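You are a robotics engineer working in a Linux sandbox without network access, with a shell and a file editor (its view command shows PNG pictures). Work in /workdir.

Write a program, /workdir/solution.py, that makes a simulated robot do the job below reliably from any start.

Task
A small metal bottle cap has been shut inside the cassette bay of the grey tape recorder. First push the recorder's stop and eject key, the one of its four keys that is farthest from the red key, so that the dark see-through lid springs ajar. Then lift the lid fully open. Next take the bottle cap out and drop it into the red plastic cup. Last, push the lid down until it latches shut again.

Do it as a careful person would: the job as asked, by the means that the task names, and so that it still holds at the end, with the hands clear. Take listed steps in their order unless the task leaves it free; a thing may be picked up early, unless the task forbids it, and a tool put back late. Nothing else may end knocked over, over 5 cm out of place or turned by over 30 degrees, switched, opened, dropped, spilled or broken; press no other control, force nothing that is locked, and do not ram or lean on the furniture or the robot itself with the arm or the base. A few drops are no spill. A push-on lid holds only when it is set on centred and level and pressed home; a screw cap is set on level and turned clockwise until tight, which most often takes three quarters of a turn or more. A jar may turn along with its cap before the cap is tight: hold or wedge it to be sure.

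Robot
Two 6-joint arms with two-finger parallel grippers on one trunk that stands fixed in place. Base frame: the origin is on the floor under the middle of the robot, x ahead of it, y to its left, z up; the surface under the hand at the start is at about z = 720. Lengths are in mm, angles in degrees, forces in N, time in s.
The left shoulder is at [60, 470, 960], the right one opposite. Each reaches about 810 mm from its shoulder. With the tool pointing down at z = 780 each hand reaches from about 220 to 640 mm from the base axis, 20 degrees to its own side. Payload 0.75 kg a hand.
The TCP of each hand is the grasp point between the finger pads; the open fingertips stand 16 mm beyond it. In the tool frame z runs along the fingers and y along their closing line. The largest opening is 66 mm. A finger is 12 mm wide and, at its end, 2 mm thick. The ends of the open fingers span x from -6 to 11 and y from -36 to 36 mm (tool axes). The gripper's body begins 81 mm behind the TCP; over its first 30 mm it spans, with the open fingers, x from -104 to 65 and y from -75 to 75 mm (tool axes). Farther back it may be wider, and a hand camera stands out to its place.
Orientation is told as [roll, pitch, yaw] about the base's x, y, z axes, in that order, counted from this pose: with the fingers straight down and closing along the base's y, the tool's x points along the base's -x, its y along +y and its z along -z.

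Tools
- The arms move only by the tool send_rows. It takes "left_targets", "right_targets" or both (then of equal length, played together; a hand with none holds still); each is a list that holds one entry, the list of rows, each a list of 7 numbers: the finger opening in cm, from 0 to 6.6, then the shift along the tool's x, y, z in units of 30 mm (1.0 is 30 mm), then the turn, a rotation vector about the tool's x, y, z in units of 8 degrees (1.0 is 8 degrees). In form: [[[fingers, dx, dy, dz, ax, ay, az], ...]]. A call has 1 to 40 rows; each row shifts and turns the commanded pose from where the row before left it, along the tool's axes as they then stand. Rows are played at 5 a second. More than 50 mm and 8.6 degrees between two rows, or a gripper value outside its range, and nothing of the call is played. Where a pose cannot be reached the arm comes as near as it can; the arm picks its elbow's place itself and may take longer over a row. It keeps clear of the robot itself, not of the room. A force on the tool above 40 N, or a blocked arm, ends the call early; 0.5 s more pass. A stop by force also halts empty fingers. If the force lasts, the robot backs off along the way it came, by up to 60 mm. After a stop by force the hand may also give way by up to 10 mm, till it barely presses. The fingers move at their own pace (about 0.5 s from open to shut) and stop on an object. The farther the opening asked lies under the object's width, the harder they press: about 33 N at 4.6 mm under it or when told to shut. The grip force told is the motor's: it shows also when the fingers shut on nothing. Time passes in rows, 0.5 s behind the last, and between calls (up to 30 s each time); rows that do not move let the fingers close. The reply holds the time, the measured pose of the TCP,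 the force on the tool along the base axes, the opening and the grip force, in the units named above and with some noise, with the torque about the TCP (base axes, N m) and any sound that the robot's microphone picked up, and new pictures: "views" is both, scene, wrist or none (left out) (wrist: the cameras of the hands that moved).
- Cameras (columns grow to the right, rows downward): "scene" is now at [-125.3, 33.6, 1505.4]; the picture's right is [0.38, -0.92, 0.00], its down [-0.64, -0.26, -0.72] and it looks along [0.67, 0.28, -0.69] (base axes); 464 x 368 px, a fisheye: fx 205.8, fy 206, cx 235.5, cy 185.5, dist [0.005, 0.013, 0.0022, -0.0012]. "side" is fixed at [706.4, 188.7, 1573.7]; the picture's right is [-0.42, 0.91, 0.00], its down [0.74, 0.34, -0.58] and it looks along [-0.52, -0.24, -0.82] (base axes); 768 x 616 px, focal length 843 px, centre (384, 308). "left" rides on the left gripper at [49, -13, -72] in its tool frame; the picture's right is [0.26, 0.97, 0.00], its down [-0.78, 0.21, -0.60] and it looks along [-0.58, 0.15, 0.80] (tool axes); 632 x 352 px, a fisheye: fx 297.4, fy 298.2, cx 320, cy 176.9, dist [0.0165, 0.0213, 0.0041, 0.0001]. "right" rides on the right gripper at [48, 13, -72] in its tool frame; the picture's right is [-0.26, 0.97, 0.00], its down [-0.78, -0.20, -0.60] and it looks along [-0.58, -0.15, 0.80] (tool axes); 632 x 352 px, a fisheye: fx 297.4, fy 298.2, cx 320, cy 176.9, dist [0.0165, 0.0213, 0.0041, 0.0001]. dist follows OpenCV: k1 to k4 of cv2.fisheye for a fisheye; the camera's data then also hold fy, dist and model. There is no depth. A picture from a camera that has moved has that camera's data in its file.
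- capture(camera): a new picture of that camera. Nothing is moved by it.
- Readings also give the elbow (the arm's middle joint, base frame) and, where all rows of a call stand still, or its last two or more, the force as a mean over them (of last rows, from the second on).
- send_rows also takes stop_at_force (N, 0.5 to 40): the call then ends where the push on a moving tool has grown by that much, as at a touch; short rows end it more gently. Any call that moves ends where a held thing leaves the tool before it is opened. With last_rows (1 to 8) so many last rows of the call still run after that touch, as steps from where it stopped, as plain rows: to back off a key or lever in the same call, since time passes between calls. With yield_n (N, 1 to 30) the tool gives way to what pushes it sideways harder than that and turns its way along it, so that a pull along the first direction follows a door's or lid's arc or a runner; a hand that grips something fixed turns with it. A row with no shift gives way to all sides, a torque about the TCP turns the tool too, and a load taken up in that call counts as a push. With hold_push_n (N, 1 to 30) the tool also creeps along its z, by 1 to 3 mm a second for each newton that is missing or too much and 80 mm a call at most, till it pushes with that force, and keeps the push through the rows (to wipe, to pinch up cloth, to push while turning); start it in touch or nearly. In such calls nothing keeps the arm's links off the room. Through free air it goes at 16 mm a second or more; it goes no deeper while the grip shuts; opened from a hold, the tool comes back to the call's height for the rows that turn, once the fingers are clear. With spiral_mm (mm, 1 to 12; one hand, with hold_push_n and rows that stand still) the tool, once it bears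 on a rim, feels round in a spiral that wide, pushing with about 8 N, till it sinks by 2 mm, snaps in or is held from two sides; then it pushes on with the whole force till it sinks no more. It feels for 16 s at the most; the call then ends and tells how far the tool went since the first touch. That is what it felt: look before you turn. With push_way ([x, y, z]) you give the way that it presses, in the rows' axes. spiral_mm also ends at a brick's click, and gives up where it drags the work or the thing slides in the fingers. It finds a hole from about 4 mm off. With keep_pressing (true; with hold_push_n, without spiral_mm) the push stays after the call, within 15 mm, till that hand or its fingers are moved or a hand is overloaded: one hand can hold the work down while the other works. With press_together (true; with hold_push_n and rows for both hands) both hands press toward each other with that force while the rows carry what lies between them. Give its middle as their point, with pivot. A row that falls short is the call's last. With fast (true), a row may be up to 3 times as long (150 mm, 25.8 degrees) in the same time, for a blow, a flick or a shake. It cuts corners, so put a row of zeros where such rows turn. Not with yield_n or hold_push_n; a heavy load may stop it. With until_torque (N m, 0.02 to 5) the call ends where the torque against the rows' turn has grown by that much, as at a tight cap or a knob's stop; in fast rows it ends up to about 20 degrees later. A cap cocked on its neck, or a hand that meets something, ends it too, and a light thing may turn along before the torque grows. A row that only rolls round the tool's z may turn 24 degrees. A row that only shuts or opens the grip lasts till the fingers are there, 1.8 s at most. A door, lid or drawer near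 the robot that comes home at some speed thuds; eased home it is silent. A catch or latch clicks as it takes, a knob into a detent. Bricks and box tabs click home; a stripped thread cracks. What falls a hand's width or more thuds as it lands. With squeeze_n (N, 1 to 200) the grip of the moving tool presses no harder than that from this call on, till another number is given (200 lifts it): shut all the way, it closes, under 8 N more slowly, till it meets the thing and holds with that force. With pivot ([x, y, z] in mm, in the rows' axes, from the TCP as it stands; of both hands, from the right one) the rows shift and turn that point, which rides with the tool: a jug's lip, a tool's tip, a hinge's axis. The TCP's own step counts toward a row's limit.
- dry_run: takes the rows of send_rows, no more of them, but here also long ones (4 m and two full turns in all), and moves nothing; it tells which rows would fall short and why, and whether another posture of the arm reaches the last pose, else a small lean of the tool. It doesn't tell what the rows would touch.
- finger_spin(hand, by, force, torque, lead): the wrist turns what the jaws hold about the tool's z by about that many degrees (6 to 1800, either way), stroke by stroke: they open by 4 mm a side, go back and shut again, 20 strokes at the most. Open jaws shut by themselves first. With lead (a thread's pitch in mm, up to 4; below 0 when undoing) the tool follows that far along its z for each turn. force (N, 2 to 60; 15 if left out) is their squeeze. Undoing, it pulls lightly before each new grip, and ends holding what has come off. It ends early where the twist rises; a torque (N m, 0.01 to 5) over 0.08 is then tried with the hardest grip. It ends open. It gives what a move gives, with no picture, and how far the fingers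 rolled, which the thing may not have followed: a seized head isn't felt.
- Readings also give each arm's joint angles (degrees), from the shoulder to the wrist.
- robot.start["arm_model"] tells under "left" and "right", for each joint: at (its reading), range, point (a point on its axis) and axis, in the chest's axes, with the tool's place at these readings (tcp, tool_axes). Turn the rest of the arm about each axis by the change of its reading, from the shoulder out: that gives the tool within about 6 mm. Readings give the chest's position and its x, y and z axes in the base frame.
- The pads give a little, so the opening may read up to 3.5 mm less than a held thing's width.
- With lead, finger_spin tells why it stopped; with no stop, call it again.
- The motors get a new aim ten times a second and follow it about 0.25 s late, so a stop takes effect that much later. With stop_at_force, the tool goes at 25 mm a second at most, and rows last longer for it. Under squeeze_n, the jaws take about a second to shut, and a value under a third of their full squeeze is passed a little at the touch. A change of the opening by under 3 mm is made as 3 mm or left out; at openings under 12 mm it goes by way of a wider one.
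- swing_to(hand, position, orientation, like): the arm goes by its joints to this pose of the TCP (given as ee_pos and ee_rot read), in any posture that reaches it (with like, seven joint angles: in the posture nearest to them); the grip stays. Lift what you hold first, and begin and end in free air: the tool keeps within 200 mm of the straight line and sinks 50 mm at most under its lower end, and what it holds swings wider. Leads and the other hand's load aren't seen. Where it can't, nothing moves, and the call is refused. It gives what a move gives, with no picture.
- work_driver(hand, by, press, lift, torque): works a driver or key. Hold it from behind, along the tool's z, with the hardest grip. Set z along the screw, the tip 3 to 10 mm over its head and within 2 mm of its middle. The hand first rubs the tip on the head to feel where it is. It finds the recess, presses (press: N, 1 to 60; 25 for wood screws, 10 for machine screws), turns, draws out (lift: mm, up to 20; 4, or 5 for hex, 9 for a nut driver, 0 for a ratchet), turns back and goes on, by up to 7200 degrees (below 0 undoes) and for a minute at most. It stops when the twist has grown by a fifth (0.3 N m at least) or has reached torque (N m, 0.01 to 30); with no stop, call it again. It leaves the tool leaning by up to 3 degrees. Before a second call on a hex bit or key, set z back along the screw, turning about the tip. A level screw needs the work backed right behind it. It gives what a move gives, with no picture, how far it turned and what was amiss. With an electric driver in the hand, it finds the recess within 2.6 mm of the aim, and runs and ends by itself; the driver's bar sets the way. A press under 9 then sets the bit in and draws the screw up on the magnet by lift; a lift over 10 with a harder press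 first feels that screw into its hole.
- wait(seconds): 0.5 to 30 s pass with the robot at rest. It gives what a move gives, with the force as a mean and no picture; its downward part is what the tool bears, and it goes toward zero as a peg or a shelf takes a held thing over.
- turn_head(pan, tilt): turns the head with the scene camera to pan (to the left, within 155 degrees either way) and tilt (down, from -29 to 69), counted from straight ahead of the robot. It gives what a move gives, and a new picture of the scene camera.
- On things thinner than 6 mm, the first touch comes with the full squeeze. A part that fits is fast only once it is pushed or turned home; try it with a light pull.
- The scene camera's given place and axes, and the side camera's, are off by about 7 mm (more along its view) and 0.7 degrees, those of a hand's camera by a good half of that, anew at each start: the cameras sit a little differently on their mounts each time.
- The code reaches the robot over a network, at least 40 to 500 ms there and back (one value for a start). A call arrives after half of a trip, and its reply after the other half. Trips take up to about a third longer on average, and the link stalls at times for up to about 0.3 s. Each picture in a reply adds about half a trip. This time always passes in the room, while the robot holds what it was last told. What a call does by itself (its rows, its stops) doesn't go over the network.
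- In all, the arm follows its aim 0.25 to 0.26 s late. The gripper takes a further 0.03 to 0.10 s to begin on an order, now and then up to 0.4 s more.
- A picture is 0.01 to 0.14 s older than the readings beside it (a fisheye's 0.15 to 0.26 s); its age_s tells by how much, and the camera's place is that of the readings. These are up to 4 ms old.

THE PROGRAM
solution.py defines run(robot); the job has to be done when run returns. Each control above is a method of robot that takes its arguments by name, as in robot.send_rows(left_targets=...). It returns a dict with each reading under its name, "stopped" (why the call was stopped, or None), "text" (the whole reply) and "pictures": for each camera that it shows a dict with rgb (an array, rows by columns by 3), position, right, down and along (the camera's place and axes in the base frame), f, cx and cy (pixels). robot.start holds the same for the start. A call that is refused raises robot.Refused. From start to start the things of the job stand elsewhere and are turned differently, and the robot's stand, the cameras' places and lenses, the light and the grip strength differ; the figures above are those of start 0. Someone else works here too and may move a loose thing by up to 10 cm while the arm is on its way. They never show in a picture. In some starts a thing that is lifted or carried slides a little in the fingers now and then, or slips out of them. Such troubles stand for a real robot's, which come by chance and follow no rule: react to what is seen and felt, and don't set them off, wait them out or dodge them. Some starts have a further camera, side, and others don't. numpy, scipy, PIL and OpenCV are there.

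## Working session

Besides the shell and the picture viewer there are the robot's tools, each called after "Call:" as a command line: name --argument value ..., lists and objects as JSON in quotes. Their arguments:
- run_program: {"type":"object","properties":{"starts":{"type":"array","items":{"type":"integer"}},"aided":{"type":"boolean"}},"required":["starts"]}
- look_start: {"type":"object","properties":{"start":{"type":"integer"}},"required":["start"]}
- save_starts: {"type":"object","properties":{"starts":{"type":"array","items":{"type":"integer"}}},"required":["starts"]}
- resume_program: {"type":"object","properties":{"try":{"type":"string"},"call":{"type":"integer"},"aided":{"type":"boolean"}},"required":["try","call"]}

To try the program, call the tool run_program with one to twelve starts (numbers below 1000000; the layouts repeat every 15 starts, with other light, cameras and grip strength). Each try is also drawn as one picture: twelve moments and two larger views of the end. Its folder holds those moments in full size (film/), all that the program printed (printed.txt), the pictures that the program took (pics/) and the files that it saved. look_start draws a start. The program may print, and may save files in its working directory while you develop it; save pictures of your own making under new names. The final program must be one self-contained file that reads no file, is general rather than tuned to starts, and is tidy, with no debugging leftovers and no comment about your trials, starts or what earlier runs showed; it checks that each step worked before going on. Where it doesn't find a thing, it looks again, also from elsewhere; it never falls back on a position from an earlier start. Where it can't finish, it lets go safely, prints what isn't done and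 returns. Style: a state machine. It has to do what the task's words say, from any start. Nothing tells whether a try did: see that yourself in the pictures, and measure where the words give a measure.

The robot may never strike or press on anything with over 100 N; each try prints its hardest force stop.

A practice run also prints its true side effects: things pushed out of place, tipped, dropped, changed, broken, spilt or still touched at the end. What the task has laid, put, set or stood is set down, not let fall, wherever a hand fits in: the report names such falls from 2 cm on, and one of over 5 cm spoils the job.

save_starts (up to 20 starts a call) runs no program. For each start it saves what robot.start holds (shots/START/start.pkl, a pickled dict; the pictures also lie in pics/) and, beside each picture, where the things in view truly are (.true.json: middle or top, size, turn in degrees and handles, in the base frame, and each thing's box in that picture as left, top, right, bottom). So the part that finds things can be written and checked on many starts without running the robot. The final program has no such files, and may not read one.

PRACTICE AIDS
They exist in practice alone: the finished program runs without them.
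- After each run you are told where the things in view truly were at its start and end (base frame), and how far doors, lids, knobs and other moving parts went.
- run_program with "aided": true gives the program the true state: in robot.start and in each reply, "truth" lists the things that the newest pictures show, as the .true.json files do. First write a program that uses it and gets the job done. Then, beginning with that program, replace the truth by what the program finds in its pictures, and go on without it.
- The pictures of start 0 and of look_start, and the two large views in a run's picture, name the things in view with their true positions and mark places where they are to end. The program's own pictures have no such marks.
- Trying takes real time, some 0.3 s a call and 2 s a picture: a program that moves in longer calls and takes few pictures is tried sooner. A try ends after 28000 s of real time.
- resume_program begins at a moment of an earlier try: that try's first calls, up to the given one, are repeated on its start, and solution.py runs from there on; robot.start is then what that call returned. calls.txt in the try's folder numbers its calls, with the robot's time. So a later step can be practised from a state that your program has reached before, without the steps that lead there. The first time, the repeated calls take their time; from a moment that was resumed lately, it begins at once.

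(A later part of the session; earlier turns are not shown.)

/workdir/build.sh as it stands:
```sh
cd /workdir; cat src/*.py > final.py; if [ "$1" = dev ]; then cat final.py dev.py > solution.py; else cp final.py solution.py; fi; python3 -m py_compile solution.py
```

```bash
cd /workdir && cat src/f_plan.py; cat dev.py; cat exp3.py
```

```text
# ---------------------------------------------------------------- room for the hand

def box_gap(points, low, high):
    """Least distance from the points to a box; below zero when one is inside."""
    beyond = np.maximum(np.subtract(low, points), np.subtract(points, high))
    return (np.linalg.norm(np.maximum(beyond, 0), axis=1) + np.minimum(beyond.max(1), 0)).min(initial=np.inf)


def cone_gap(points, foot, foot_radius, top_radius, height):
    up = points[:, 2] - foot[2]
    out = np.linalg.norm((points - foot)[:, :2], axis=1) - np.interp(up, (0, height), (foot_radius, top_radius))
    return box_gap(np.c_[out, up], (-2 * top_radius, -height), (0, height))


def hand_points(*openings):
    """Points on the edges of the fingers at these openings, and on the gripper's body, in the tool's axes."""
    lines = [line for opening, part, side in itertools.product(openings, Fingers.PARTS, (-1, 1))
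             for line in itertools.combinations(Fingers.opened(part, opening, side), 2)]
    body = [line for box in Fingers.BODY for line in box_lines(*box)]
    points = np.vstack([*map(Fingers.tips, openings), line_points(lines, 2.5)[0], line_points(body, 6)[0]])
    cells = np.round(points / np.where(points[:, 2:] > -12, 1.5, 5))
    return points[np.unique(np.c_[cells, points[:, 2] > -12], axis=0, return_index=True)[1]]


def tall_gap(world, points):
    """Least distance from the points to the things that stand up: the lid, the cup and the bottle."""
    on_lid = (world.frame() * Recorder.lid_pose(world.lid)).inverse()(points)
    cones = [(world.cup, CUP.foot_radius + 3, CUP.top_radius + 3, CUP.height),
             (world.bottle, BOTTLE_RADIUS + 5, BOTTLE_RADIUS + 5, BOTTLE_HEIGHT)]
    return min([box_gap(on_lid, *box) for box in (Recorder.PLATE, Recorder.TAB)]
               + [cone_gap(points, *cone) for cone in cones if cone[0] is not None])


def air_gap(world, points):
    """Least distance from the points to the tall things and to the height that the low ones stay under."""
    return min(tall_gap(world, points), points[:, 2].min() - world.table - 65)


def case_gap(world, points):
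    """Least distance from the points to the recorder's case and bay; the keys get a wider berth."""
    points = world.frame().inverse()(points)
    points = points[points[:, 2] < 25]
    return min([box_gap(points, *box) - 4 for box in Recorder.KEYS]
               + [box_gap(points, *box) for box in Recorder.SOLIDS])


# ---------------------------------------------------------------- planning

def easiest(world, choices, poses):
    """The first choice that stretches the arm in none of its poses, else the one that stretches it least."""
    elbows = [min(world.arm.elbow(*map(world.told_pose, poses(choice))), Arm.EASY_ELBOW) for choice in choices]
    if max(elbows) == 0:
        raise OutOfReach
    return choices[int(np.argmax(elbows))]


def best_reachable(world, plans, shifts=()):
    """Of (merit, pose, plan) the best plan that the arm reaches, also when shifted, and without stretching; or None."""
    best, choice = -np.inf, None
    for merit, pose, plan in sorted(plans, key=lambda item: -item[0]):
        if merit <= best:
            break
        pose = world.told_pose(pose)
        elbow = world.arm.elbow(pose, *map(pose.shifted, shifts))
        merit -= 0.15 * max(Arm.EASY_ELBOW - elbow, 0)
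        if elbow > 28 and merit > best:
            best, choice = merit, plan
    return choice


def raised(world, pose, height):
    """The pose at least this high above the table, drawn in as far as the arm's reach asks."""
    lift, inward = world.table + height - pose.place[2], -heading(world.arm.toward(pose.place))
    if lift <= 0:
        return pose
    return easiest(world, [pose.shifted(UP * lift + inward * pull) for pull in range(0, 180, 15)], lambda pose: [pose])


def plan_route(world, goal):
    """Joint angles that lead to the goal by the lowest way that keeps clear of the things on the table."""
    arm, start, points, routes = world.arm, world.hand(), hand_points(66), []
    enough = min(18, air_gap(world, start(points)) - 3, air_gap(world, goal(points)) - 3)
    for height in (0, 170, 210, 250, 300):
        poses = [raised(world, start, height), raised(world, goal, height), goal]
        path = arm.joint_path(*(world.told_pose(pose) for pose in poses if pose is not start))
        routes.append((min(air_gap(world, world.true_pose(arm.forward(angles)[0])(points)) for angles in path), path))
        if routes[-1][0] > enough:
            break
    return max(routes, key=lambda route: route[0])[1]


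def postures(world, tip, veers=(0,)):
    """Poses with the fingertips at a place, leaning about away from the shoulder, and the effort that each takes."""
    toward, now = world.arm.toward(tip), world.hand()
    spin = (azimuth_of(now.axes[:, 1]) - world.arm.toward(now.place) + 90) % 360 - 180
    for lean, veer, turned in itertools.product(range(10, 66, 5), veers, [*range(-160, -59, 20), *range(60, 161, 20)]):
        effort = 0.02 * (abs(lean - 30) + abs(veer)) + 0.01 * abs(turned - spin)
        yield hand_at(tip, lean, toward + veer, toward + turned), effort


def plan_view(world, place, height, radius):
    """A pose with the camera above a place, or as near to that as the arm comes, that shows the area around it."""
    area = place + np.vstack([circle(radius * share, 0, 12) for share in (0.2, 0.6, 1)])
    share, inward, plans = world.sight(), -heading(world.arm.toward(place)), []
    for (pose, effort), pull in itertools.product(postures(world, place), (0, 0.1, 0.2, 0.35, 0.5, 0.8)):
        pose = pose.shifted(place + (UP + inward * pull) * height - (pose * world.mount).place)
        plans.append((10 * share(pose, area) - 8 * pull - effort, pose, pose))
    points = hand_points(66)
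    plans = sorted(plans, key=lambda item: -item[0])[:600]
    return best_reachable(world, [plan for plan in plans if air_gap(world, plan[1](points)) > 15])


def plan_release(world):
    """A pose with the fingertips just over the cup, room around the hand and the cup's rim in view."""
    rim, share, points, plans = world.cup + circle(CUP.top_radius, CUP.height), world.sight(), hand_points(50), []
    for pose, effort in postures(world, world.cup + UP * (CUP.height + 15), range(-90, 91, 30)):
        room = air_gap(world, pose(points[points[:, 2] < -20]))
        seen = min(share(pose.shifted(UP * lift), rim) for lift in (20, 55))
        if room > 6:
            plans.append((min(room, 22) / 2 + 10 * min(seen, 0.7) - effort, pose, pose))
    return best_reachable(world, plans, [UP * 55])


@dataclass
class Grasp:
    """A way to set the fingers down at the cap, and the room that it leaves around the hand."""
    lean: float
    yaw: float
    room: float = 0.0

    def pose(self, foot):
        """The lower corners of the fingers on the level of the foot and near its middle."""
        ahead, up = np.clip(self.lean / 6, -3, 3), 4.8 * abs(np.sin(np.radians(self.lean)))
        return hand_at(foot + heading(self.yaw) * ahead + UP * up, self.lean, self.yaw, self.yaw)

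    def likeness(self, other):
        return np.exp(-(np.hypot(self.lean - other.lean, self.yaw - other.yaw) / 25) ** 2)


def plan_grasp(world, foot, points, clutter, misses=(), step=5, way=()):
    """The grasp with the most room around these points of the hand, above the foot and along a way, or None.

    Grasps like those that have missed count for less.
    """
    plans, shifts = [], [UP * lift for lift in (0, 20, 45, 80)] + list(way)
    best_lean, lean_cost = (25, 0.04) if world.in_bay(foot) else (10, 0.15)
    for lean, yaw in itertools.product(range(-35, 41, step), range(-180, 180, step)):
        grasp = Grasp(lean, yaw, room=6)
        pose = grasp.pose(foot)
        for hand in (pose(points) + shift for shift in shifts):
            grasp.room = min(grasp.room, tall_gap(world, hand) / 2 - 2, case_gap(world, hand[hand[:, 2] > foot[2] + 3]))
            if grasp.room < -1:
                break
        else:
            grasp.room = min(grasp.room, max(clutter(pose(points)) / 2, -0.9))
            trust = np.prod([1 - 0.3 * grasp.likeness(miss) for miss in misses])
            plans.append(((grasp.room + 2) * trust - lean_cost * abs(lean - best_lean), pose, grasp))
    return best_reachable(world, plans, [UP * 80, *way])


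def free_ways(world, foot, clutter, cell=3, cells=22):
    """The shortest ways along which the cap can slide, by the grid cell that each ends in, the nearest first."""
    disc = foot + np.vstack([circle(radius, CAP.height, 36) for radius in np.arange(CAP.top_radius, 0, -2)])

    def gap(shift):
        return min(case_gap(world, disc + shift), tall_gap(world, disc + shift), clutter(disc + shift), 0)

    ways, ends, least = {(0, 0): []}, [(0, 0)], max(gap(0) - 0.1, -1.5)
    for x, y in ends:
        for end in itertools.product((x, x - 1, x + 1), (y, y - 1, y + 1)):
            shift = np.array([*end, 0]) * cell
            if (end not in ways and len(ways[x, y]) < cells and gap(shift) > least
                    and world.support(foot + shift) == world.support(foot)):
                ways[end] = ways[x, y] + [shift]
                ends.append(end)
    return ways


def plan_drag(world, foot, points, clutter, misses):
    """A way to press on the cap, and shifts that lead it to where it can be grasped with room to spare; or None."""
    best, choice, shut = -2.0, None, hand_points(0)
    for (x, y), way in free_ways(world, foot, clutter).items():
        cost = 0.1 * len(way)
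        if len(way) < 3 or x % 3 or y % 3 or 2.5 - cost < best:
            continue
        grasp = plan_grasp(world, foot + way[-1], points, clutter, step=15)
        if grasp and grasp.room > max(best + cost, 0.5):
            press = plan_grasp(world, foot + UP * 3, shut, clutter, misses, way=way[2::3])
            if press and min(grasp.room, press.room) - cost > best:
                best, choice = min(grasp.room, press.room) - cost, (press, way)
    return choice


# ================= development harness (not part of the final program)
import pickle, time, traceback
np.set_printoptions(suppress=True, linewidth=220, precision=1)
LOG = []; STATES = []
class Spy:
    def __init__(s, robot): s._r = robot; s.start = robot.start; s.Refused = robot.Refused; s.n = 0; s.last = robot.start
    def __getattr__(s, name):
        f = getattr(s._r, name)
        def call(**k):
            r = f(**k); s.n += 1; LOG.append(dict(call=name, n=s.n, args=k, r=r)); s.last = r
            return r
        return call
def _truth(r):
    o = ''
    for t in r.get('truth') or []:
        if t['name'] == 'cassette lid': o += ' LID %s' % t.get('now')
        if t['name'] in ('bottle cap', 'plastic cup', 'tape recorder'): o += ' %s %s' % (t['name'][-3:], [int(v) for v in t['centre']])
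    return o
_follow = Arm.follow
def follow(s, path, free=True, hold=1):
    d = _follow(s, path, free, hold); aim = s.forward(path[-1])[0]
    print('  #%d t%.0f %s move' % (s.robot.n, s.reply['t'], s.side[0]), aim.place, 'err', s.pose.place - aim.place, 'w', s.width, s.heard, s.reply['stopped'] or '', '' if d else 'SHORT')
    return d
Arm.follow = follow
_grip = Arm.grip
def grip(s, *a, **k):
    p = s.pose.place; d = _grip(s, *a, **k); print('  #%d grip' % s.robot.n, a, k, 'w', s.width, 'F', s.read('finger_force'), 'moved', s.pose.place - p, s.heard); return d
Arm.grip = grip
_capture = World.capture
def capture(s, *a, **k):
    _capture(s, *a, **k); LOG[-1]['world'] = dict(values=s.values.copy(), cov=s.covariance.copy(), mount=(s.mount.place, s.mount.axes), told=(s.told.place, s.told.axes), width=s.arm.width, side=s.arm.side, holding=s.arm.holding, cup=s.cup, bottle=s.bottle)
    print('  #%d look' % s.robot.n, _truth(s.robot.last))
World.capture = capture
_adopt = World.adopt
def adopt(s, fit):
    ok = _adopt(s, fit); LOG[-1]['fit'] = dict(values=fit.values.copy(), ok=ok, q=fit.quality)
    print('     fit', ok, fit.values, 'n', fit.seen, 'q %.2f' % fit.quality); return ok
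World.adopt = adopt
def _named(name):
    f = getattr(Job, name)
    def g(s, *a): print('==', name); STATES.append(name); return f(s, *a)
    g.__name__ = name; setattr(Job, name, g)
for _n in ('change_hands', 'get_bearings', 'find_recorder', 'find_cup', 'find_bottle', 'press_key', 'open_lid', 'take_cap', 'plan_pick', 'drag_cap', 'lower_lid', 'give_up', 'find_cap', 'check_cup', 'back_off', 'finish', 'drop_cap', 'close_lid'):
    if hasattr(Job, _n): _named(_n)
_run = run
def run(robot):
    LOG.append(dict(call='start', n=0, r=robot.start))
    try: _run(Spy(robot))
    except Exception: print(traceback.format_exc()[-900:])
    finally:
        pickle.dump(LOG, open('log.pkl', 'wb'))
        print(' ' * 2500); print(' '.join(STATES))
_pg = plan_grasp
def plan_grasp(world, foot, *a, **k):
    t = time.time(); r = _pg(world, foot, *a, **k)
    if not k: print('  plan_grasp', world.arm.side[0], world.frame().inverse()(foot), 'lid %.0f' % world.lid, r and (r.lean, r.yaw, round(float(r.room), 1)), '%.1fs' % (time.time() - t))
    return r
_pd = plan_drag
def plan_drag(*a):
    t = time.time(); r = _pd(*a); print('  plan_grasp drag', r and (r[0], len(r[1]), r[1][-1]), '%.1fs' % (time.time() - t)); return r
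def _desc(world, p):
    if p is None: return 'None'
    return 'lean %.0f turned %.0f' % (np.degrees(np.arccos(-p.axes[2, 2])), (azimuth_of(p.axes[:, 1]) - world.arm.toward(p.place) + 90) % 360 - 180)
_pr = plan_release
def plan_release(world, *a):
    t = time.time(); r = _pr(world, *a); print('  plan_release', world.cup, world.bottle, _desc(world, r), '%.1fs' % (time.time() - t)); return r
_pv = plan_view
def plan_view(world, place, *a):
    t = time.time(); r = _pv(world, place, *a); print('  plan_view', place, a, _desc(world, r), 'eye', r and (r * world.mount).place - place, '%.1fs' % (time.time() - t)); return r
_cf = World.cup_evenness
def cup_filling(s):
    r = _cf(s); print('  cup evenness %.2f' % r, s.cup); return r
World.cup_evenness = cup_filling
_fc = World.find_caps
def find_caps(s):
    r = _fc(s); print('  caps', *[s.frame().inverse()(f) for f in r]); return r
World.find_caps = find_caps

_fr = World.find_round
def find_round(s, thing, level, spread, near=None):
    r = _fr(s, thing, level, spread, near)
    if spread == 1: print('  touch level %.1f' % (level - s.support(near)), 'foot', [s.frame().inverse()(f) for f in r[:1]], 'hand', s.frame().inverse()(s.hand()([0, 0, 16])))
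    return r
World.find_round = find_round
_cal = World.calibrate
def calibrate(s):
    t = time.time(); _cal(s); print('  calibrate %.2f' % s.mount_quality, s.mount.place - s.told_mount.place - Fingers.CAMERA_SHIFT, '%.1fs' % (time.time() - t))
World.calibrate = calibrate

# ---- experiment: forced drops on the way to the cup
DROPS = [NDROPS]; Job.VISITS = 20
_drop = Job.drop_cap
def drop_cap(self):
    if DROPS[0] <= 0: return _drop(self)
    DROPS[0] -= 1; world, arm = self.world, self.arm
    rng = np.random.default_rng(int(arm.robot.start['right_ee_pos'][0] * 10) + DROPS[0])
    path = plan_route(world, plan_release(world).shifted(UP * 55)); k = int(rng.uniform(0.1, 0.95) * len(path))
    rows = []
    for i, angles in enumerate(path[:k + 3]):
        for part in arm.command.way_to(arm.forward(angles + arm.lead(angles))[0], 45, 8):
            step = arm.command.inverse() * part; arm.command = part
            rows.append([0 if i < k else 3.6] + [float(v) for v in (*step.place / 30, *turn_vector(step.axes) / 8)])
    for f in range(0, len(rows), 40): arm.reply = arm.robot.send_rows(**{arm.side + '_targets': [rows[f:f + 40]]})
    if arm.reply['stopped']: arm.command = arm.forward(arm.angles + arm.lead(arm.angles))[0]
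    arm.grip(0); print('FORCED DROP at', world.frame().inverse()(world.hand().place), '%d/%d' % (k, len(path)))
    self.check_move(True)
    return self.drop_cap
drop_cap.__name__ = 'drop_cap'; Job.drop_cap = drop_cap
```

```bash
cd /workdir && cat src/g_job.py
```

```text
# ---------------------------------------------------------------- the job

class Retry(Exception):
    """A step did not go as it should; the hand backs off and the scene is looked at anew."""


class Job:
    """The state machine: each state is a method that returns the next one."""
    PARKED = np.array([330, -330, 1090])
    RECORDER_SURVEYS = [(380, -130), (330, 0), (380, -300), (480, -130), (260, -200), (400, -450)]
    WORK_AREA = np.array([390.0, 80.0, 0.0])
    SPIRAL = [heading(azimuth) * radius for radius, step in ((0, 360), (130, 60), (270, 45))
              for azimuth in range(0, 360, step)]
    ANY_LID = [0, 12, 30, 50, 70, 85, 99]
    LATCHED, LOWERED, NEARLY_OPEN, FULLY_OPEN = 4.5, 20.0, 94.0, 99.3
    TAB_OPENING, CAP_OPENING = 62.0, 42.0
    VISITS, MISSES = 14, 4

    def __init__(self, robot):
        self.robot, self.arm, self.idle = robot, Arm(robot, "left"), Arm(robot, "right")
        self.world = World(robot, self.arm)
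        self.cap = self.grasp = self.drag = self.taken_at = None
        self.lid_opened = self.lid_in_way = self.bottle_sought = False
        self.carrying = self.cap_out = self.cap_in_cup = self.cap_given_up = False
        self.misses, self.failed_hands = [], []

    # ---- moves and looks that the states share

    def check_move(self, done):
        if self.carrying:
            self.cap, self.carrying = self.world.hand().place, self.arm.holding
            if not self.carrying:
                raise Retry("the cap has left the fingers")
        if not done:
            raise Retry("a move was stopped")

    def go(self, *poses, **options):
        self.check_move(self.arm.move(*map(self.world.told_pose, poses), **options))

    def travel(self, pose):
        self.check_move(self.arm.follow(plan_route(self.world, pose), hold=2))

    def rise(self, height):
        """Lift the hand to a height above the table, straight up until it is clear of the recorder."""
        world = self.world
        lift = world.table + 110 - world.hand().place[2]
        if lift > 0:
            self.go(world.hand().shifted(UP * lift), step=12, free=False, hold=0)
        if world.hand().place[2] < world.table + height:
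            self.travel(raised(world, world.hand(), height))

    def watch(self, lid_angles=None):
        self.world.capture()
        if not (self.world.track_lid(lid_angles, 4) if lid_angles else self.world.track()):
            raise Retry("the recorder is not where it was")

    def approach(self, target, distances):
        """Come toward a target in stages, correcting the aim from a picture at each."""
        for distance in distances:
            self.go(target(distance), step=np.clip(distance / 5, 3, 20), hold=2)
            self.watch()

    def press(self, pose, depths):
        """Press straight down, a little harder each time, until something clicks."""
        for depth in depths:
            self.go(pose.shifted(UP * -depth), step=3, free=False)
            if "click" in self.arm.heard:
                return

    def look_down(self, place, height, radius):
        """Take a picture of the table around a place; False if the camera cannot be brought there."""
        pose = plan_view(self.world, np.r_[place[:2], self.world.table], height, radius)
        if pose:
            self.travel(pose)
            self.world.capture()
            self.world.track()
            self.world.note_bottle()
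        return bool(pose)

    def look_at_lid(self):
        self.travel(self.world.frame() * hand_at([-70, -10, 190]))
        self.watch(self.ANY_LID)

    def look_into_bay(self):
        self.travel(self.world.frame() * hand_at([20, -25, 130], 15, 100, 110))
        self.watch()

    def look_into_cup(self):
        """Whether the cap is seen in the cup."""
        for height in (250, 290):
            if self.look_down(self.world.cup, height, 55):
                if not self.world.note_cup():
                    raise Retry("the cup is not where it was")
                if self.world.cup_evenness() < 0.5:
                    return True
        return False

    def spot_cap(self, hints):
        """Whether the latest picture shows the cap; outside the bay, two pictures have to agree on it."""
        feet = self.world.find_caps()
        for foot in feet:
            if self.world.in_bay(foot) or any(np.linalg.norm((foot - hint)[:2]) < 30 for hint in hints):
                self.cap, self.cap_out = foot, not self.world.in_bay(foot)
                return True
        hints.extend(feet)
        return any(self.look_down(foot, 260, 70) and self.spot_cap(hints) for foot in feet)

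    def come_over_cap(self, heights):
        """Come down toward the cap in stages, correcting the aim from a picture at each; the pose that is aimed at."""
        world = self.world

        def pose(height):
            return self.grasp.pose(self.cap).shifted(UP * height - heading(self.arm.toward(self.cap)))

        self.travel(raised(world, pose(80), 170))
        self.go(pose(80), hold=0)
        for height in heights:
            self.go(pose(height), step=np.clip(height / 4, 3, 20), hold=2, free=height > 10)
            if world.hand().place[2] - pose(height).place[2] > 5:
                raise Retry("something is in the way of the fingers")
            world.capture()
            recorder_seen = world.track()
            foot = world.find_cap_again(self.cap, 5 + height / 3)
            if foot is not None:
                self.cap = foot
            elif world.in_view(self.cap + CAP.hull) > 0.7:
                if world.contrast(self.cap) < 0.12 or (height > 20 and not recorder_seen):
                    raise Retry("the cap is not where it was")
        return pose(0)

    def touch_down(self, aim):
        """Lower the hand past a pose until it stays behind; the last pose that it was sent to."""
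        for depth in np.arange(1.5, 12, 2.5):
            pose = aim.shifted(UP * -depth)
            self.go(pose, step=3, free=False, hold=2)
            if self.world.hand().place[2] - pose.place[2] > 2.8:
                break
        return pose

    def straddle_cap(self, aim):
        """Set the fingertips down beside the cap, anew while the picture shows them off; whether it shows the cap."""
        world, yaw = self.world, self.grasp.yaw
        for tries_left in (2, 1, 0):
            self.touch_down(aim)
            world.capture()
            hand = world.hand()
            foot = world.find_cap_again(self.cap, 14, level=hand(Fingers.tips(self.arm.width))[:, 2].min() - 1)
            off = np.zeros(3) if foot is None else (self.grasp.pose(foot).place - hand.place) * [1, 1, 0]
            if not tries_left or (abs(off @ heading(yaw)) < 2 and abs(off @ heading(yaw + 90)) < 3.5):
                return foot is not None
            aim = aim.shifted(off)
            self.go(hand.shifted(UP * 5), aim.shifted(UP * 6), step=3, free=False)

    def at_lid(self, angle, radius, above, lean):
        point = Recorder.lid_pose(angle)([radius, 0, above])
        return self.world.frame() * hand_at(point, max(lean, 10 + 0.45 * angle))

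    def push_lid(self, angle, latch):
        """Swing the lid down to an angle with the shut fingertips, and press it home if it is to latch."""
        world = self.world
        self.arm.opening = 66
        self.look_at_lid()
        lean = easiest(world, range(10, 46, 5), lambda lean: [self.at_lid(0, 68, above, lean) for above in (0, 60)])
        self.arm.opening = 0
        behind = self.at_lid(world.lid, 68, 30, lean)
        self.go(behind.shifted(UP * 70), behind, step=12)
        self.go(*[self.at_lid(part, 68, 4, lean) for part in np.linspace(world.lid, angle, 20)], step=8, free=False)
        if latch:
            self.press(self.at_lid(0, 68, 4, lean), (0, 5, 10, 15, 20, 26))
        self.go(self.at_lid(0 if latch else angle, 68, 60, lean), step=10)
        self.arm.opening = 66
        self.go(world.frame() * hand_at([-10, 0, 130], 10), hold=3)
        self.watch([0, 12, 30])

    def next_step(self):
        world = self.world
        if self.cap_in_cup or self.cap_given_up:
            step = self.close_lid if world.lid > self.LATCHED else self.finish
        elif world.cup is None:
            return self.find_cup
        elif self.carrying:
            return self.drop_cap
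        elif self.lid_in_way:
            step = self.lower_lid
        elif self.cap_out or (self.lid_opened and world.lid > self.NEARLY_OPEN):
            return self.find_cap
        else:
            step = self.open_lid if world.lid > self.LATCHED else self.press_key
        return step if self.arm.side == "right" else self.change_hands

    def other_hand(self):
        """This hand finds no way to the cap: the other one is to try, till each has failed twice."""
        self.failed_hands.append(self.arm)
        self.misses = []
        self.cap_given_up = len(self.failed_hands) >= 4
        return self.next_step() if self.cap_given_up else self.change_hands

    # ---- states

    def change_hands(self):
        self.arm.opening = 66
        self.travel(hand_at(self.PARKED * self.arm.mirror))
        self.arm, self.idle = self.idle, self.arm
        self.world.use(self.arm)
        self.arm.settle()
        return self.get_bearings

    def get_bearings(self):
        """Calibrate the camera, against other backgrounds if need be, and take a look at the recorder."""
        self.arm.opening = 66
        for place in self.RECORDER_SURVEYS:
            if not self.world.calibrated:
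                self.travel(hand_at([*place, 1010] * self.arm.mirror))
                self.world.calibrate()
        if self.arm.side == "right":
            return self.find_recorder
        self.look_down(self.world.frame()([0, 100, 0]), 350, 130)
        return self.next_step()

    def find_recorder(self):
        world = self.world
        for place in self.RECORDER_SURVEYS:
            self.travel(hand_at([*place, 1010]))
            world.capture()
            if world.search():
                self.look_at_lid()
                return self.next_step()
        raise Retry("the recorder is not to be seen")

    def find_cup(self):
        for offset in self.SPIRAL:
            if self.look_down(self.WORK_AREA + offset, 430, 170) and self.world.note_cup():
                return self.next_step()
        raise Retry("the cup is not to be seen")

    def find_bottle(self):
        """The bottle is tall enough to meet the wrist: see whether it stands near the cap."""
        self.bottle_sought = True
        for offset in self.SPIRAL[:7]:
            if self.look_down(self.cap + offset, 430, 170) and self.world.bottle is not None:
                break
        return self.find_cap

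    def press_key(self):
        world = self.world
        self.travel(world.frame() * hand_at([-40, 10, 150], 10, 30, 15))
        self.watch()
        toward = self.arm.toward(world.frame()(Recorder.EJECT_KEY)) + 10

        def pose(distance, lean):
            tip = world.frame()(Recorder.EJECT_KEY) + UP * (2 + distance)
            return hand_at(tip + heading(toward) * (4 - 0.5 * max(distance - 15, 0)), lean, toward, toward)

        lean = easiest(world, range(24, 49, 4), lambda lean: [pose(-10, lean), pose(15, lean)])
        self.approach(lambda distance: pose(distance, lean), [75])
        self.arm.grip(0)
        self.approach(lambda distance: pose(distance, lean), [40, 15])
        self.press(pose(0, lean), (5, 9, 13, 17))
        self.go(pose(15, lean), pose(75, lean), step=10)
        self.arm.opening = self.TAB_OPENING
        self.go(world.frame() * hand_at([-10, 0, 130], 10), hold=2)
        self.watch([0, 12])
        return self.next_step()

    def open_lid(self):
        """Pull the lid up by its tab; a pull that begins near the lid's stop is sure to reach it."""
        world, began_near_stop = self.world, self.world.lid > self.NEARLY_OPEN
        lean = easiest(world, range(10, 46, 5), lambda lean: [self.at_lid(12, 84, above, lean) for above in (6, 60)])

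        def at_tab(distance, angle=None):
            return self.at_lid(world.lid if angle is None else angle, 84.2, 6.5 + distance, lean)

        self.arm.opening = self.TAB_OPENING
        self.travel(at_tab(55).shifted(UP * 50 - heading(0) * 20))
        self.approach(at_tab, [55, 28, 12])
        self.go(at_tab(0), step=3)
        self.arm.grip(0, squeeze=8)
        try:
            if not 35 < self.arm.width < 45:
                raise Retry("the fingers missed the lid's tab")
            self.go(*[at_tab(0, angle) for angle in np.arange(104, world.lid, -4)[::-1]], step=8, free=False)
        finally:
            self.arm.grip(self.TAB_OPENING)
        self.go(at_tab(25, 100), at_tab(25, 100).shifted(UP * 55), step=10)
        self.look_at_lid()
        self.lid_opened = began_near_stop or world.lid > self.FULLY_OPEN
        return self.next_step()

    def find_cap(self):
        """Look for the cap in the bay, then where it was last, in the cup, and ever farther around."""
        world, hints = self.world, []
        self.arm.opening = 66
        if self.arm.side == "right" and not self.cap_out:
            self.look_into_bay()
            if self.spot_cap(hints):
                return self.plan_pick
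        bay = world.frame()(np.mean(Recorder.BAY, axis=0))
        last = bay if self.cap is None else self.cap
        for index, offset in enumerate(self.SPIRAL):
            if self.look_down(last + offset, 350, 130) and self.spot_cap(hints):
                return self.plan_pick
            if index == 0 and self.taken_at:
                self.cap_in_cup = self.look_into_cup()
                if self.cap_in_cup:
                    return self.next_step()
                if self.spot_cap(hints) or (self.look_down(bay, 280, 70) and self.spot_cap(hints)):
                    return self.plan_pick
        return self.other_hand()

    def plan_pick(self):
        """Choose the hand and the grasp; where there is too little room, make some first."""
        world, cap = self.world, self.cap
        nearer = min(self.arm, self.idle, key=lambda arm: np.linalg.norm(arm.shoulder - cap))
        if nearer is self.idle and nearer not in self.failed_hands:
            return self.change_hands
        if self.cap_out and world.bottle is None and not self.bottle_sought:
            return self.find_bottle
        misses = [grasp for foot, grasp in self.misses if np.linalg.norm(foot - cap) < 8]
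        if len(misses) >= self.MISSES:
            return self.other_hand()
        points, clutter = hand_points(self.CAP_OPENING, 30), world.clutter(cap)
        self.grasp = plan_grasp(world, cap, points, clutter, misses)
        room = self.grasp.room if self.grasp else -2
        if self.cap_out and room < 2 and world.lid > 2 * self.LOWERED:
            freer = plan_grasp(world.with_lid(self.LOWERED), cap, points, clutter, misses)
            self.lid_in_way = bool(freer) and freer.room > room + 1
            if self.lid_in_way:
                return self.next_step()
        if room < len(misses) - 1 and not (self.drag and self.grasp):
            plan = plan_drag(world, cap, points, clutter, misses)
            if plan:
                self.grasp, self.drag = plan
                return self.drag_cap
        return self.take_cap if self.grasp else self.other_hand()

    def lower_lid(self):
        self.push_lid(self.LOWERED, latch=False)
        self.lid_in_way = False
        return self.next_step()

    def drag_cap(self):
        """Press the shut fingertips on the cap and draw it to where there is room."""
        self.misses.append((self.cap, self.grasp))
        self.arm.opening = 0
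        pressed = self.touch_down(self.come_over_cap((45, 26, 13)).shifted(UP * CAP.height))
        self.go(pressed, *map(pressed.shifted, self.drag), step=3, free=False, hold=3)
        self.cap = self.cap + self.drag[-1]
        self.rise(170)
        return self.find_cap

    def take_cap(self):
        self.misses.append((self.cap, self.grasp))
        self.arm.opening, self.drag = self.CAP_OPENING, None
        aim = self.come_over_cap((45, 26, 13, 6))
        cap_seen = self.straddle_cap(aim)
        self.arm.grip(0, squeeze=6)
        if cap_seen and self.arm.width > 31:  # tips that bear on the ground need more force to slide
            self.arm.grip(0, squeeze=14)
            self.arm.grip(0, squeeze=6)
        if not 24 < self.arm.width < 31:
            self.arm.grip(self.CAP_OPENING)
            raise Retry("the fingers missed the cap")
        self.carrying, self.taken_at = True, aim
        self.go(aim.shifted(UP * 20), step=5, free=False, hold=0)
        self.go(aim.shifted(UP * 80), step=15, hold=0)
        self.misses, self.failed_hands = [], []
        return self.next_step()

    def drop_cap(self):
        world = self.world
        release = plan_release(world)
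        if not release:
            raise OutOfReach
        self.travel(release.shifted(UP * 55))
        for height in (20, 0):
            aim = world.cup
            world.capture()
            if not world.note_cup():
                raise Retry("the cup is not where it was")
            if np.linalg.norm(world.cup - aim) > 35:
                return self.drop_cap
            release = release.shifted(world.cup - aim)
            self.go(release.shifted(UP * height), step=8, hold=2)
        self.arm.grip(50)
        self.carrying = False
        self.arm.opening = 66
        self.go(release.shifted(UP * 55), step=10)
        return self.check_cup

    def check_cup(self):
        self.cap_in_cup = self.look_into_cup()
        return self.next_step()

    def close_lid(self):
        self.push_lid(12, latch=True)
        return self.next_step()

    def back_off(self):
        if not self.carrying:
            self.arm.grip(max(self.arm.opening, 30))
        self.rise(260)
        self.arm.settle()
        return self.next_step() if self.carrying else self.get_bearings

    def give_up(self):
        """Set a held cap down where it was taken, and open the fingers."""
        if self.carrying:
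            self.travel(raised(self.world, self.taken_at.shifted(UP * 80), 170))
            self.go(self.taken_at.shifted(UP * 80), self.taken_at.shifted(UP * 5), step=8, free=False)
            self.carrying = False
        self.arm.grip(max(self.arm.opening, self.CAP_OPENING))
        return self.finish

    def finish(self):
        self.rise(260)
        return None

    def run(self):
        state, visits = self.change_hands, Counter()
        while state:
            visits[state] += 1
            ending = visits[self.give_up] > 0
            if visits[state] > self.VISITS and not ending:
                state = self.give_up
                continue
            try:
                state = state()
            except (Retry, OutOfReach, self.robot.Refused) as trouble:
                print(f"{state.__name__}: {str(trouble) or 'out of reach'}")
                state = None if ending else self.back_off
        left = [text for text, done in (("the cap is not in the cup", self.cap_in_cup),
                                        ("the lid is not latched", self.world.lid <= self.LATCHED)) if not done]
        print(f"Not done: {' and '.join(left)}." if left else "Done: the cap is in the cup and the lid is latched.")


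def run(robot):
    Job(robot).run()
```

```bash
cd /workdir && sh build.sh dev && sed 's/NDROPS/1/' exp3.py >> solution.py && python3 -m py_compile solution.py && awk 'length>120{print FILENAME": "FNR}' final.py; cat ev.sh; cat cups.py; python3 -m pyflakes final.py 2>/dev/null | head
```

```text
# usage: ev.sh runprefix : the events of each try
for d in runs/$1*; do echo "### $d"; python3 - $d <<'P'
import sys,re
L=open(sys.argv[1]+'/printed.txt').read().split('\n'); cap=''; shown=''; n=''
for l in L:
    m=re.search(r'#(\d+)',l); n=m.group(1) if m else n
    m=re.search(r'cap \[(.*?)\].*der \[(.*?)\]',l)
    if m:
        c,r=[list(map(int,g.split(','))) for g in m.groups()]; cap=str([c[0]-r[0],c[1]-r[1],c[2]-720])
    if re.search(r"plan_grasp|squeeze': 6|^\w+: |FORCED|== change|== give|== find_bot|== drag|== lower|Traceback|Error|one:|evenness|SHORT",l):
        l=re.sub(r"grip \(0,\) \{'squeeze': 6\}|moved.*|r move.*w |; the commanded.*|\d+\.\ds$",'',l.strip())
        print(' ',n,l[:120],('CAP '+cap if cap!=shown else '')); shown=cap
P
done
# usage: cups.py runprefix : the last look into the cup of each try
from lib import *
import sys,os
from PIL import Image
ims=[];lab=[]
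for d in sorted(glob.glob('runs/%s*'%sys.argv[1]),key=lambda d:int(d.split('start')[1])):
    fs=sorted(f for f in glob.glob(d+'/pics/*.png') if not os.path.basename(f).startswith('000'))
    best=None
    import json
    for f in fs[::-1]:
        j=json.load(open(f[:-4]+'.json'))
        if j['position'][1]>-20 and j['position'][0]<460 and 940<j['position'][2]<1030:
            im=np.array(Image.open(f).convert('RGB')); m=np.uint8(redness(cv2.GaussianBlur(im,(0,0),1.5))>0.14)
            n,l,st,c=cv2.connectedComponentsWithStats(m)
            if n<2: continue
            k=1+st[1:,4].argmax()
            if st[k,4]>3000: best=(f,im,c[k]); break
    if not best: print(d,'none'); continue
    f,im,c=best; im=np.pad(im,((90,90),(90,90),(0,0))); x,y=np.int32(c)+90
    ims.append(cv2.resize((255*(im[y-85:y+85,x-85:x+85]/255)**.7).astype(np.uint8),None,fx=1.6,fy=1.6,interpolation=cv2.INTER_CUBIC)); lab.append(d[5:]+' '+os.path.basename(f)[:3]+' of '+os.path.basename(fs[-1])[:3])
mont(ims,'v/a.png',6,labels=lab)
```

Call:
run_program --starts '[110,113,114,115]' --aided true

```text
start 110: the program ran to its end; ended at 257 s after 106 calls; force stops 0; side effects: none; picture: runs/028_start110/film.png
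truly, at the start (base frame, mm): tape stop and eject button middle [582.0, -79.0, 777.0], slid to -0.0 (shut 0.0, open 4.0); cassette lid middle [516.0, -130.0, 775.0], turned to -0.0 degrees (shut 0.0, open 100.0); plastic cup middle [348.0, 132.0, 770.0], turned 79.0 degrees; lid middle [370.0, 220.0, 930.0], turned 90.0 degrees; recorder plug middle [360.0, -10.0, 754.0], turned 90.0 degrees; water bottle middle [370.0, 220.0, 826.0], turned 90.0 degrees; tape recorder middle [490.0, -130.0, 746.0], turned 90.0 degrees; recorder cord middle [476.0, 2.0, 733.0]; tape record button middle [582.0, -181.0, 777.0], slid to -0.0 (shut 0.0, open 4.0); tape play button middle [582.0, -147.0, 777.0], slid to -0.0 (shut 0.0, open 4.0); headphones middle [516.0, -385.0, 758.0], turned -90.0 degrees; tape rewind button middle [582.0, -113.0, 777.0], slid to -0.0 (shut 0.0, open 4.0); flight case plug middle [360.0, -500.0, 754.0], turned 90.0 degrees; record cleaning mat middle [650.0, 135.0, 721.0], turned 90.0 degrees
truly, at the end (base frame, mm): tape stop and eject button middle [582.0, -79.0, 777.0], slid to -0.0 (shut 0.0, open 4.0); cassette lid middle [516.0, -130.0, 775.0], turned to -0.0 degrees (shut 0.0, open 100.0); plastic cup middle [348.0, 131.0, 770.0], turned 79.0 degrees; lid middle [370.0, 220.0, 930.0], turned 90.0 degrees; tape play button middle [582.0, -147.0, 777.0], slid to -0.0 (shut 0.0, open 4.0); tape rewind button middle [582.0, -113.0, 777.0], slid to -0.0 (shut 0.0, open 4.0); tape record button middle [582.0, -181.0, 777.0], slid to -0.0 (shut 0.0, open 4.0); tape recorder middle [490.0, -130.0, 746.0], turned 90.0 degrees; recorder plug middle [360.0, -10.0, 754.0], turned 90.0 degrees; recorder cord middle [476.0, 3.0, 733.0]; water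 bottle middle [370.0, 220.0, 826.0], turned 90.0 degrees; headphones middle [516.0, -385.0, 758.0], turned -90.0 degrees; cassette middle [740.0, -110.0, 725.0], turned 81.0 degrees; cassette middle [715.0, -250.0, 725.0], turned 107.0 degrees; record cleaning mat middle [650.0, 135.0, 721.0], turned 90.0 degrees; sponge middle [730.0, -400.0, 736.0]
truly, parts that move: tape stop and eject button slides from 0 (shut) to 4 (open) mm: -0 at the start, -0 to 2.8 on the way, -0 at the end; cassette lid turns from 0 (shut) to 100 (open) degrees: -0 at the start, -0 to 99.7 on the way, -0 at the end; tape record button slides from 0 (shut) to 4 (open) mm: -0 at the start, -0 to -0 on the way, -0 at the end; tape play button slides from 0 (shut) to 4 (open) mm: -0 at the start, -0 to -0 on the way, -0 at the end; tape rewind button slides from 0 (shut) to 4 (open) mm: -0 at the start, -0 to -0 on the way, -0 at the end
                                                                                                                                                                                                                                                                                                                                                                                                                                                                                                                                                                                                                                                                                                                                                                                                                                                                                                                                                                                                                                                                                                                                                                                                                                                                                                                                                                                                                                                                                                                             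                                                                                                                                                                                                                                                                                                                                                                                                                                                                                                                                                                                                                                                                                                                                                                                                                                                                  
change_hands get_bearings find_recorder find_cup press_key open_lid find_cap plan_pick take_cap back_off get_bearings find_recorder find_cap plan_pick take_cap drop_cap check_cup close_lid finish

start 113: the program ran to its end; ended at 1043 s after 307 calls; force stops 0; side effects: none; picture: runs/028_start113/film.png
truly, at the start (base frame, mm): tape stop and eject button middle [532.0, -79.0, 777.0], slid to -0.0 (shut 0.0, open 4.0); cassette lid middle [466.0, -130.0, 775.0], turned to -0.0 degrees (shut 0.0, open 100.0); plastic cup middle [331.0, 91.0, 770.0], turned -102.0 degrees; lid middle [320.0, 220.0, 930.0], turned 90.0 degrees; water bottle middle [320.0, 220.0, 826.0], turned 90.0 degrees; recorder plug middle [310.0, -10.0, 754.0], turned 90.0 degrees; recorder cord middle [426.0, 2.0, 733.0]; tape recorder middle [440.0, -130.0, 746.0], turned 90.0 degrees; tape rewind button middle [532.0, -113.0, 777.0],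 slid to -0.0 (shut 0.0, open 4.0); tape play button middle [532.0, -147.0, 777.0], slid to -0.0 (shut 0.0, open 4.0); headphones middle [466.0, -385.0, 758.0], turned -90.0 degrees; tape record button middle [532.0, -181.0, 777.0], slid to -0.0 (shut 0.0, open 4.0); record cleaning mat middle [600.0, 135.0, 721.0], turned 90.0 degrees; flight case plug middle [310.0, -500.0, 754.0], turned 90.0 degrees
truly, at the end (base frame, mm): tape stop and eject button middle [531.0, -79.0, 777.0], slid to -0.0 (shut 0.0, open 4.0); cassette lid middle [466.0, -130.0, 775.0], turned to -0.0 degrees (shut 0.0, open 100.0); bottle cap middle [459.0, -177.0, 757.0], turned -63.0 degrees; plastic cup middle [331.0, 91.0, 770.0], turned -102.0 degrees; lid middle [320.0, 220.0, 930.0], turned 90.0 degrees; tape play button middle [531.0, -147.0, 777.0], slid to -0.0 (shut 0.0, open 4.0); tape rewind button middle [531.0, -113.0, 777.0], slid to -0.0 (shut 0.0, open 4.0); tape record button middle [531.0, -181.0, 777.0], slid to -0.0 (shut 0.0, open 4.0); tape recorder middle [439.0, -130.0, 746.0], turned 90.0 degrees; recorder plug middle [310.0, -10.0, 754.0], turned 90.0 degrees; recorder cord middle [425.0, 2.0, 733.0]; water bottle middle [320.0, 220.0, 826.0], turned 90.0 degrees; headphones middle [466.0, -385.0, 758.0], turned -90.0 degrees; cassette middle [690.0, -110.0, 725.0], turned 81.0 degrees; cassette middle [665.0, -250.0, 725.0], turned 107.0 degrees; record cleaning mat middle [600.0, 135.0, 721.0], turned 90.0 degrees
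truly, parts that move: tape stop and eject button slides from 0 (shut) to 4 (open) mm: -0 at the start, -0 to 4 on the way, -0 at the end; cassette lid turns from 0 (shut) to 100 (open) degrees: -0 at the start, -0 to 100 on the way, -0 at the end; tape rewind button slides from 0 (shut) to 4 (open) mm: -0 at the start, -0 to -0 on the way, -0 at the end; tape play button slides from 0 (shut) to 4 (open) mm: -0 at the start, -0 to -0 on the way, -0 at the end; tape record button slides from 0 (shut) to 4 (open) mm: -0 at the start, -0 to -0 on the way, -0 at the end
                                                                                                                                                                                                                                                                                                                                                                                                                                                                                                                                                                                                                                                                                                                                                                                                                                                                                                                                                                                                                                                                                                                                                                                                                                                                                                                                                                                                                                                                                                                                                                                                                                                                                                                                                                                                                                                                                                  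                   
change_hands get_bearings find_recorder find_cup press_key open_lid open_lid find_cap plan_pick take_cap back_off get_bearings find_recorder find_cap plan_pick take_cap back_off get_bearings find_recorder find_cap plan_pick drag_cap find_cap plan_pick drag_cap find_cap plan_pick drag_cap find_cap plan_pick drag_cap find_cap plan_pick change_hands get_bearings find_cap plan_pick change_hands get_bearings find_recorder find_cap plan_pick drag_cap find_cap plan_pick drag_cap find_cap plan_pick drag_cap find_cap plan_pick drag_cap find_cap plan_pick change_hands get_bearings find_cap plan_pick change_hands get_bearings find_recorder close_lid finish

start 114: the program ran to its end; ended at 290 s after 124 calls; force stops 0; side effects: none; picture: runs/028_start114/film.png
truly, at the start (base frame, mm): tape stop and eject button middle [532.0, -79.0, 777.0], slid to -0.0 (shut 0.0, open 4.0); cassette lid middle [466.0, -130.0, 775.0], turned to -0.0 degrees (shut 0.0, open 100.0); plastic cup middle [358.0, 113.0, 770.0], turned -39.0 degrees; lid middle [320.0, 220.0, 930.0], turned 90.0 degrees; water bottle middle [320.0, 220.0, 826.0], turned 90.0 degrees; recorder plug middle [310.0, -10.0, 754.0], turned 90.0 degrees; recorder cord middle [426.0, 2.0, 733.0]; tape recorder middle [440.0, -130.0, 746.0], turned 90.0 degrees; tape rewind button middle [532.0, -113.0, 777.0], slid to -0.0 (shut 0.0, open 4.0); tape play button middle [532.0, -147.0, 777.0], slid to -0.0 (shut 0.0, open 4.0); tape record button middle [532.0, -181.0, 777.0], slid to -0.0 (shut 0.0, open 4.0); record cleaning mat middle [600.0, 135.0, 721.0], turned 90.0 degrees; headphones middle [466.0, -385.0, 758.0], turned -90.0 degrees
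truly, at the end (base frame, mm): tape stop and eject button middle [532.0, -79.0, 777.0], slid to -0.0 (shut 0.0, open 4.0); cassette lid middle [466.0, -130.0, 775.0], turned to 0.4 degrees (shut 0.0, open 100.0); plastic cup middle [358.0, 113.0, 770.0], turned -39.0 degrees; lid middle [320.0, 220.0, 930.0], turned 90.0 degrees; tape rewind button middle [532.0, -113.0, 777.0], slid to -0.0 (shut 0.0, open 4.0); tape play button middle [532.0, -147.0, 777.0], slid to -0.0 (shut 0.0, open 4.0); tape record button middle [532.0, -181.0, 777.0], slid to -0.0 (shut 0.0, open 4.0); tape recorder middle [440.0, -130.0, 746.0], turned 90.0 degrees; recorder plug middle [310.0, -10.0, 754.0], turned 90.0 degrees; recorder cord middle [425.0, 3.0, 733.0]; water bottle middle [320.0, 220.0, 826.0], turned 90.0 degrees; headphones middle [466.0, -385.0, 758.0], turned -90.0 degrees; cassette middle [690.0, -110.0, 725.0], turned 81.0 degrees; cassette middle [665.0, -250.0, 725.0], turned 107.0 degrees; record cleaning mat middle [600.0, 135.0, 721.0], turned 90.0 degrees; sponge middle [680.0, -400.0, 736.0]
truly, parts that move: tape stop and eject button slides from 0 (shut) to 4 (open) mm: -0 at the start, -0 to 4 on the way, -0 at the end; cassette lid turns from 0 (shut) to 100 (open) degrees: -0 at the start, -0 to 100 on the way, 0.4 at the end; tape rewind button slides from 0 (shut) to 4 (open) mm: -0 at the start, -0 to -0 on the way, -0 at the end; tape play button slides from 0 (shut) to 4 (open) mm: -0 at the start, -0 to -0 on the way, -0 at the end; tape record button slides from 0 (shut) to 4 (open) mm: -0 at the start, -0 to -0 on the way, -0 at the end
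                                                                                                                                                                                                                                                                                                                                                                                                                                                                                                                                                                                                                                                                                                                                                                                                                                                                                                                                                                                                                                                                                                                                                                                                                                                                                                                                                                                                                                                                                                                                                                                                                                                                                                                                                                                                                                                                                                                                                                                                                                                                                                                                                                                                                                                                                                                               
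change_hands get_bearings find_recorder find_cup press_key open_lid find_cap plan_pick take_cap back_off get_bearings find_recorder find_cap plan_pick take_cap back_off get_bearings find_recorder find_cap plan_pick take_cap drop_cap check_cup close_lid finish

start 115: the program ran to its end; ended at 299 s after 104 calls; force stops 0; side effects: none; picture: runs/028_start115/film.png
truly, at the start (base frame, mm): tape stop and eject button middle [532.0, -79.0, 777.0], slid to -0.0 (shut 0.0, open 4.0); cassette lid middle [466.0, -130.0, 775.0], turned to -0.0 degrees (shut 0.0, open 100.0); plastic cup middle [370.0, 97.0, 770.0], turned 92.0 degrees; lid middle [320.0, 220.0, 930.0], turned 90.0 degrees; water bottle middle [320.0, 220.0, 826.0], turned 90.0 degrees; recorder plug middle [310.0, -10.0, 754.0], turned 90.0 degrees; recorder cord middle [426.0, 3.0, 733.0]; tape recorder middle [440.0, -130.0, 746.0], turned 90.0 degrees; tape rewind button middle [532.0, -113.0, 777.0], slid to -0.0 (shut 0.0, open 4.0); tape play button middle [532.0, -147.0, 777.0], slid to -0.0 (shut 0.0, open 4.0); headphones middle [466.0, -385.0, 758.0], turned -90.0 degrees; record cleaning mat middle [600.0, 135.0, 721.0], turned 90.0 degrees; tape record button middle [532.0, -181.0, 777.0], slid to -0.0 (shut 0.0, open 4.0); flight case plug middle [310.0, -500.0, 754.0], turned 90.0 degrees
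truly, at the end (base frame, mm): tape stop and eject button middle [532.0, -79.0, 777.0], slid to -0.0 (shut 0.0, open 4.0); cassette lid middle [466.0, -130.0, 775.0], turned to -0.0 degrees (shut 0.0, open 100.0); plastic cup middle [370.0, 97.0, 770.0], turned 92.0 degrees; lid middle [320.0, 220.0, 930.0], turned 90.0 degrees; tape play button middle [532.0, -147.0, 777.0], slid to -0.0 (shut 0.0, open 4.0); tape rewind button middle [532.0, -113.0, 777.0], slid to -0.0 (shut 0.0, open 4.0); tape record button middle [532.0, -181.0, 777.0], slid to -0.0 (shut 0.0, open 4.0); tape recorder middle [440.0, -130.0, 746.0], turned 90.0 degrees; recorder plug middle [310.0, -10.0, 754.0], turned 90.0 degrees; recorder cord middle [425.0, 2.0, 733.0]; water bottle middle [320.0, 220.0, 826.0], turned 90.0 degrees; headphones middle [466.0, -385.0, 758.0], turned -90.0 degrees; cassette middle [690.0, -110.0, 725.0], turned 81.0 degrees; cassette middle [665.0, -250.0, 725.0], turned 107.0 degrees; record cleaning mat middle [600.0, 135.0, 721.0], turned 90.0 degrees; sponge middle [680.0, -400.0, 736.0]
truly, parts that move: tape stop and eject button slides from 0 (shut) to 4 (open) mm: -0 at the start, -0 to 4 on the way, -0 at the end; cassette lid turns from 0 (shut) to 100 (open) degrees: -0 at the start, -0 to 100 on the way, -0 at the end; tape rewind button slides from 0 (shut) to 4 (open) mm: -0 at the start, -0 to -0 on the way, -0 at the end; tape play button slides from 0 (shut) to 4 (open) mm: -0 at the start, -0 to -0 on the way, -0 at the end; tape record button slides from 0 (shut) to 4 (open) mm: -0 at the start, -0 to -0 on the way, -0 at the end
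                                                                                                                                                                                                                                                                                                                                                                                                                                                                                                                                                                                                                                                                                                                                                                                                                                                                                                                                                                                                                                                                                                                                                                                                                                                                                                                                                                                                                                                                                                                                                                                                                                                                                                                                                                                                                                                                                                                                                                                                                                                                                                                                                                                                                                                                                                                                                                                               
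change_hands get_bearings find_recorder find_cup press_key open_lid find_cap plan_pick take_cap back_off get_bearings find_recorder find_cap plan_pick take_cap drop_cap check_cup close_lid finish
```

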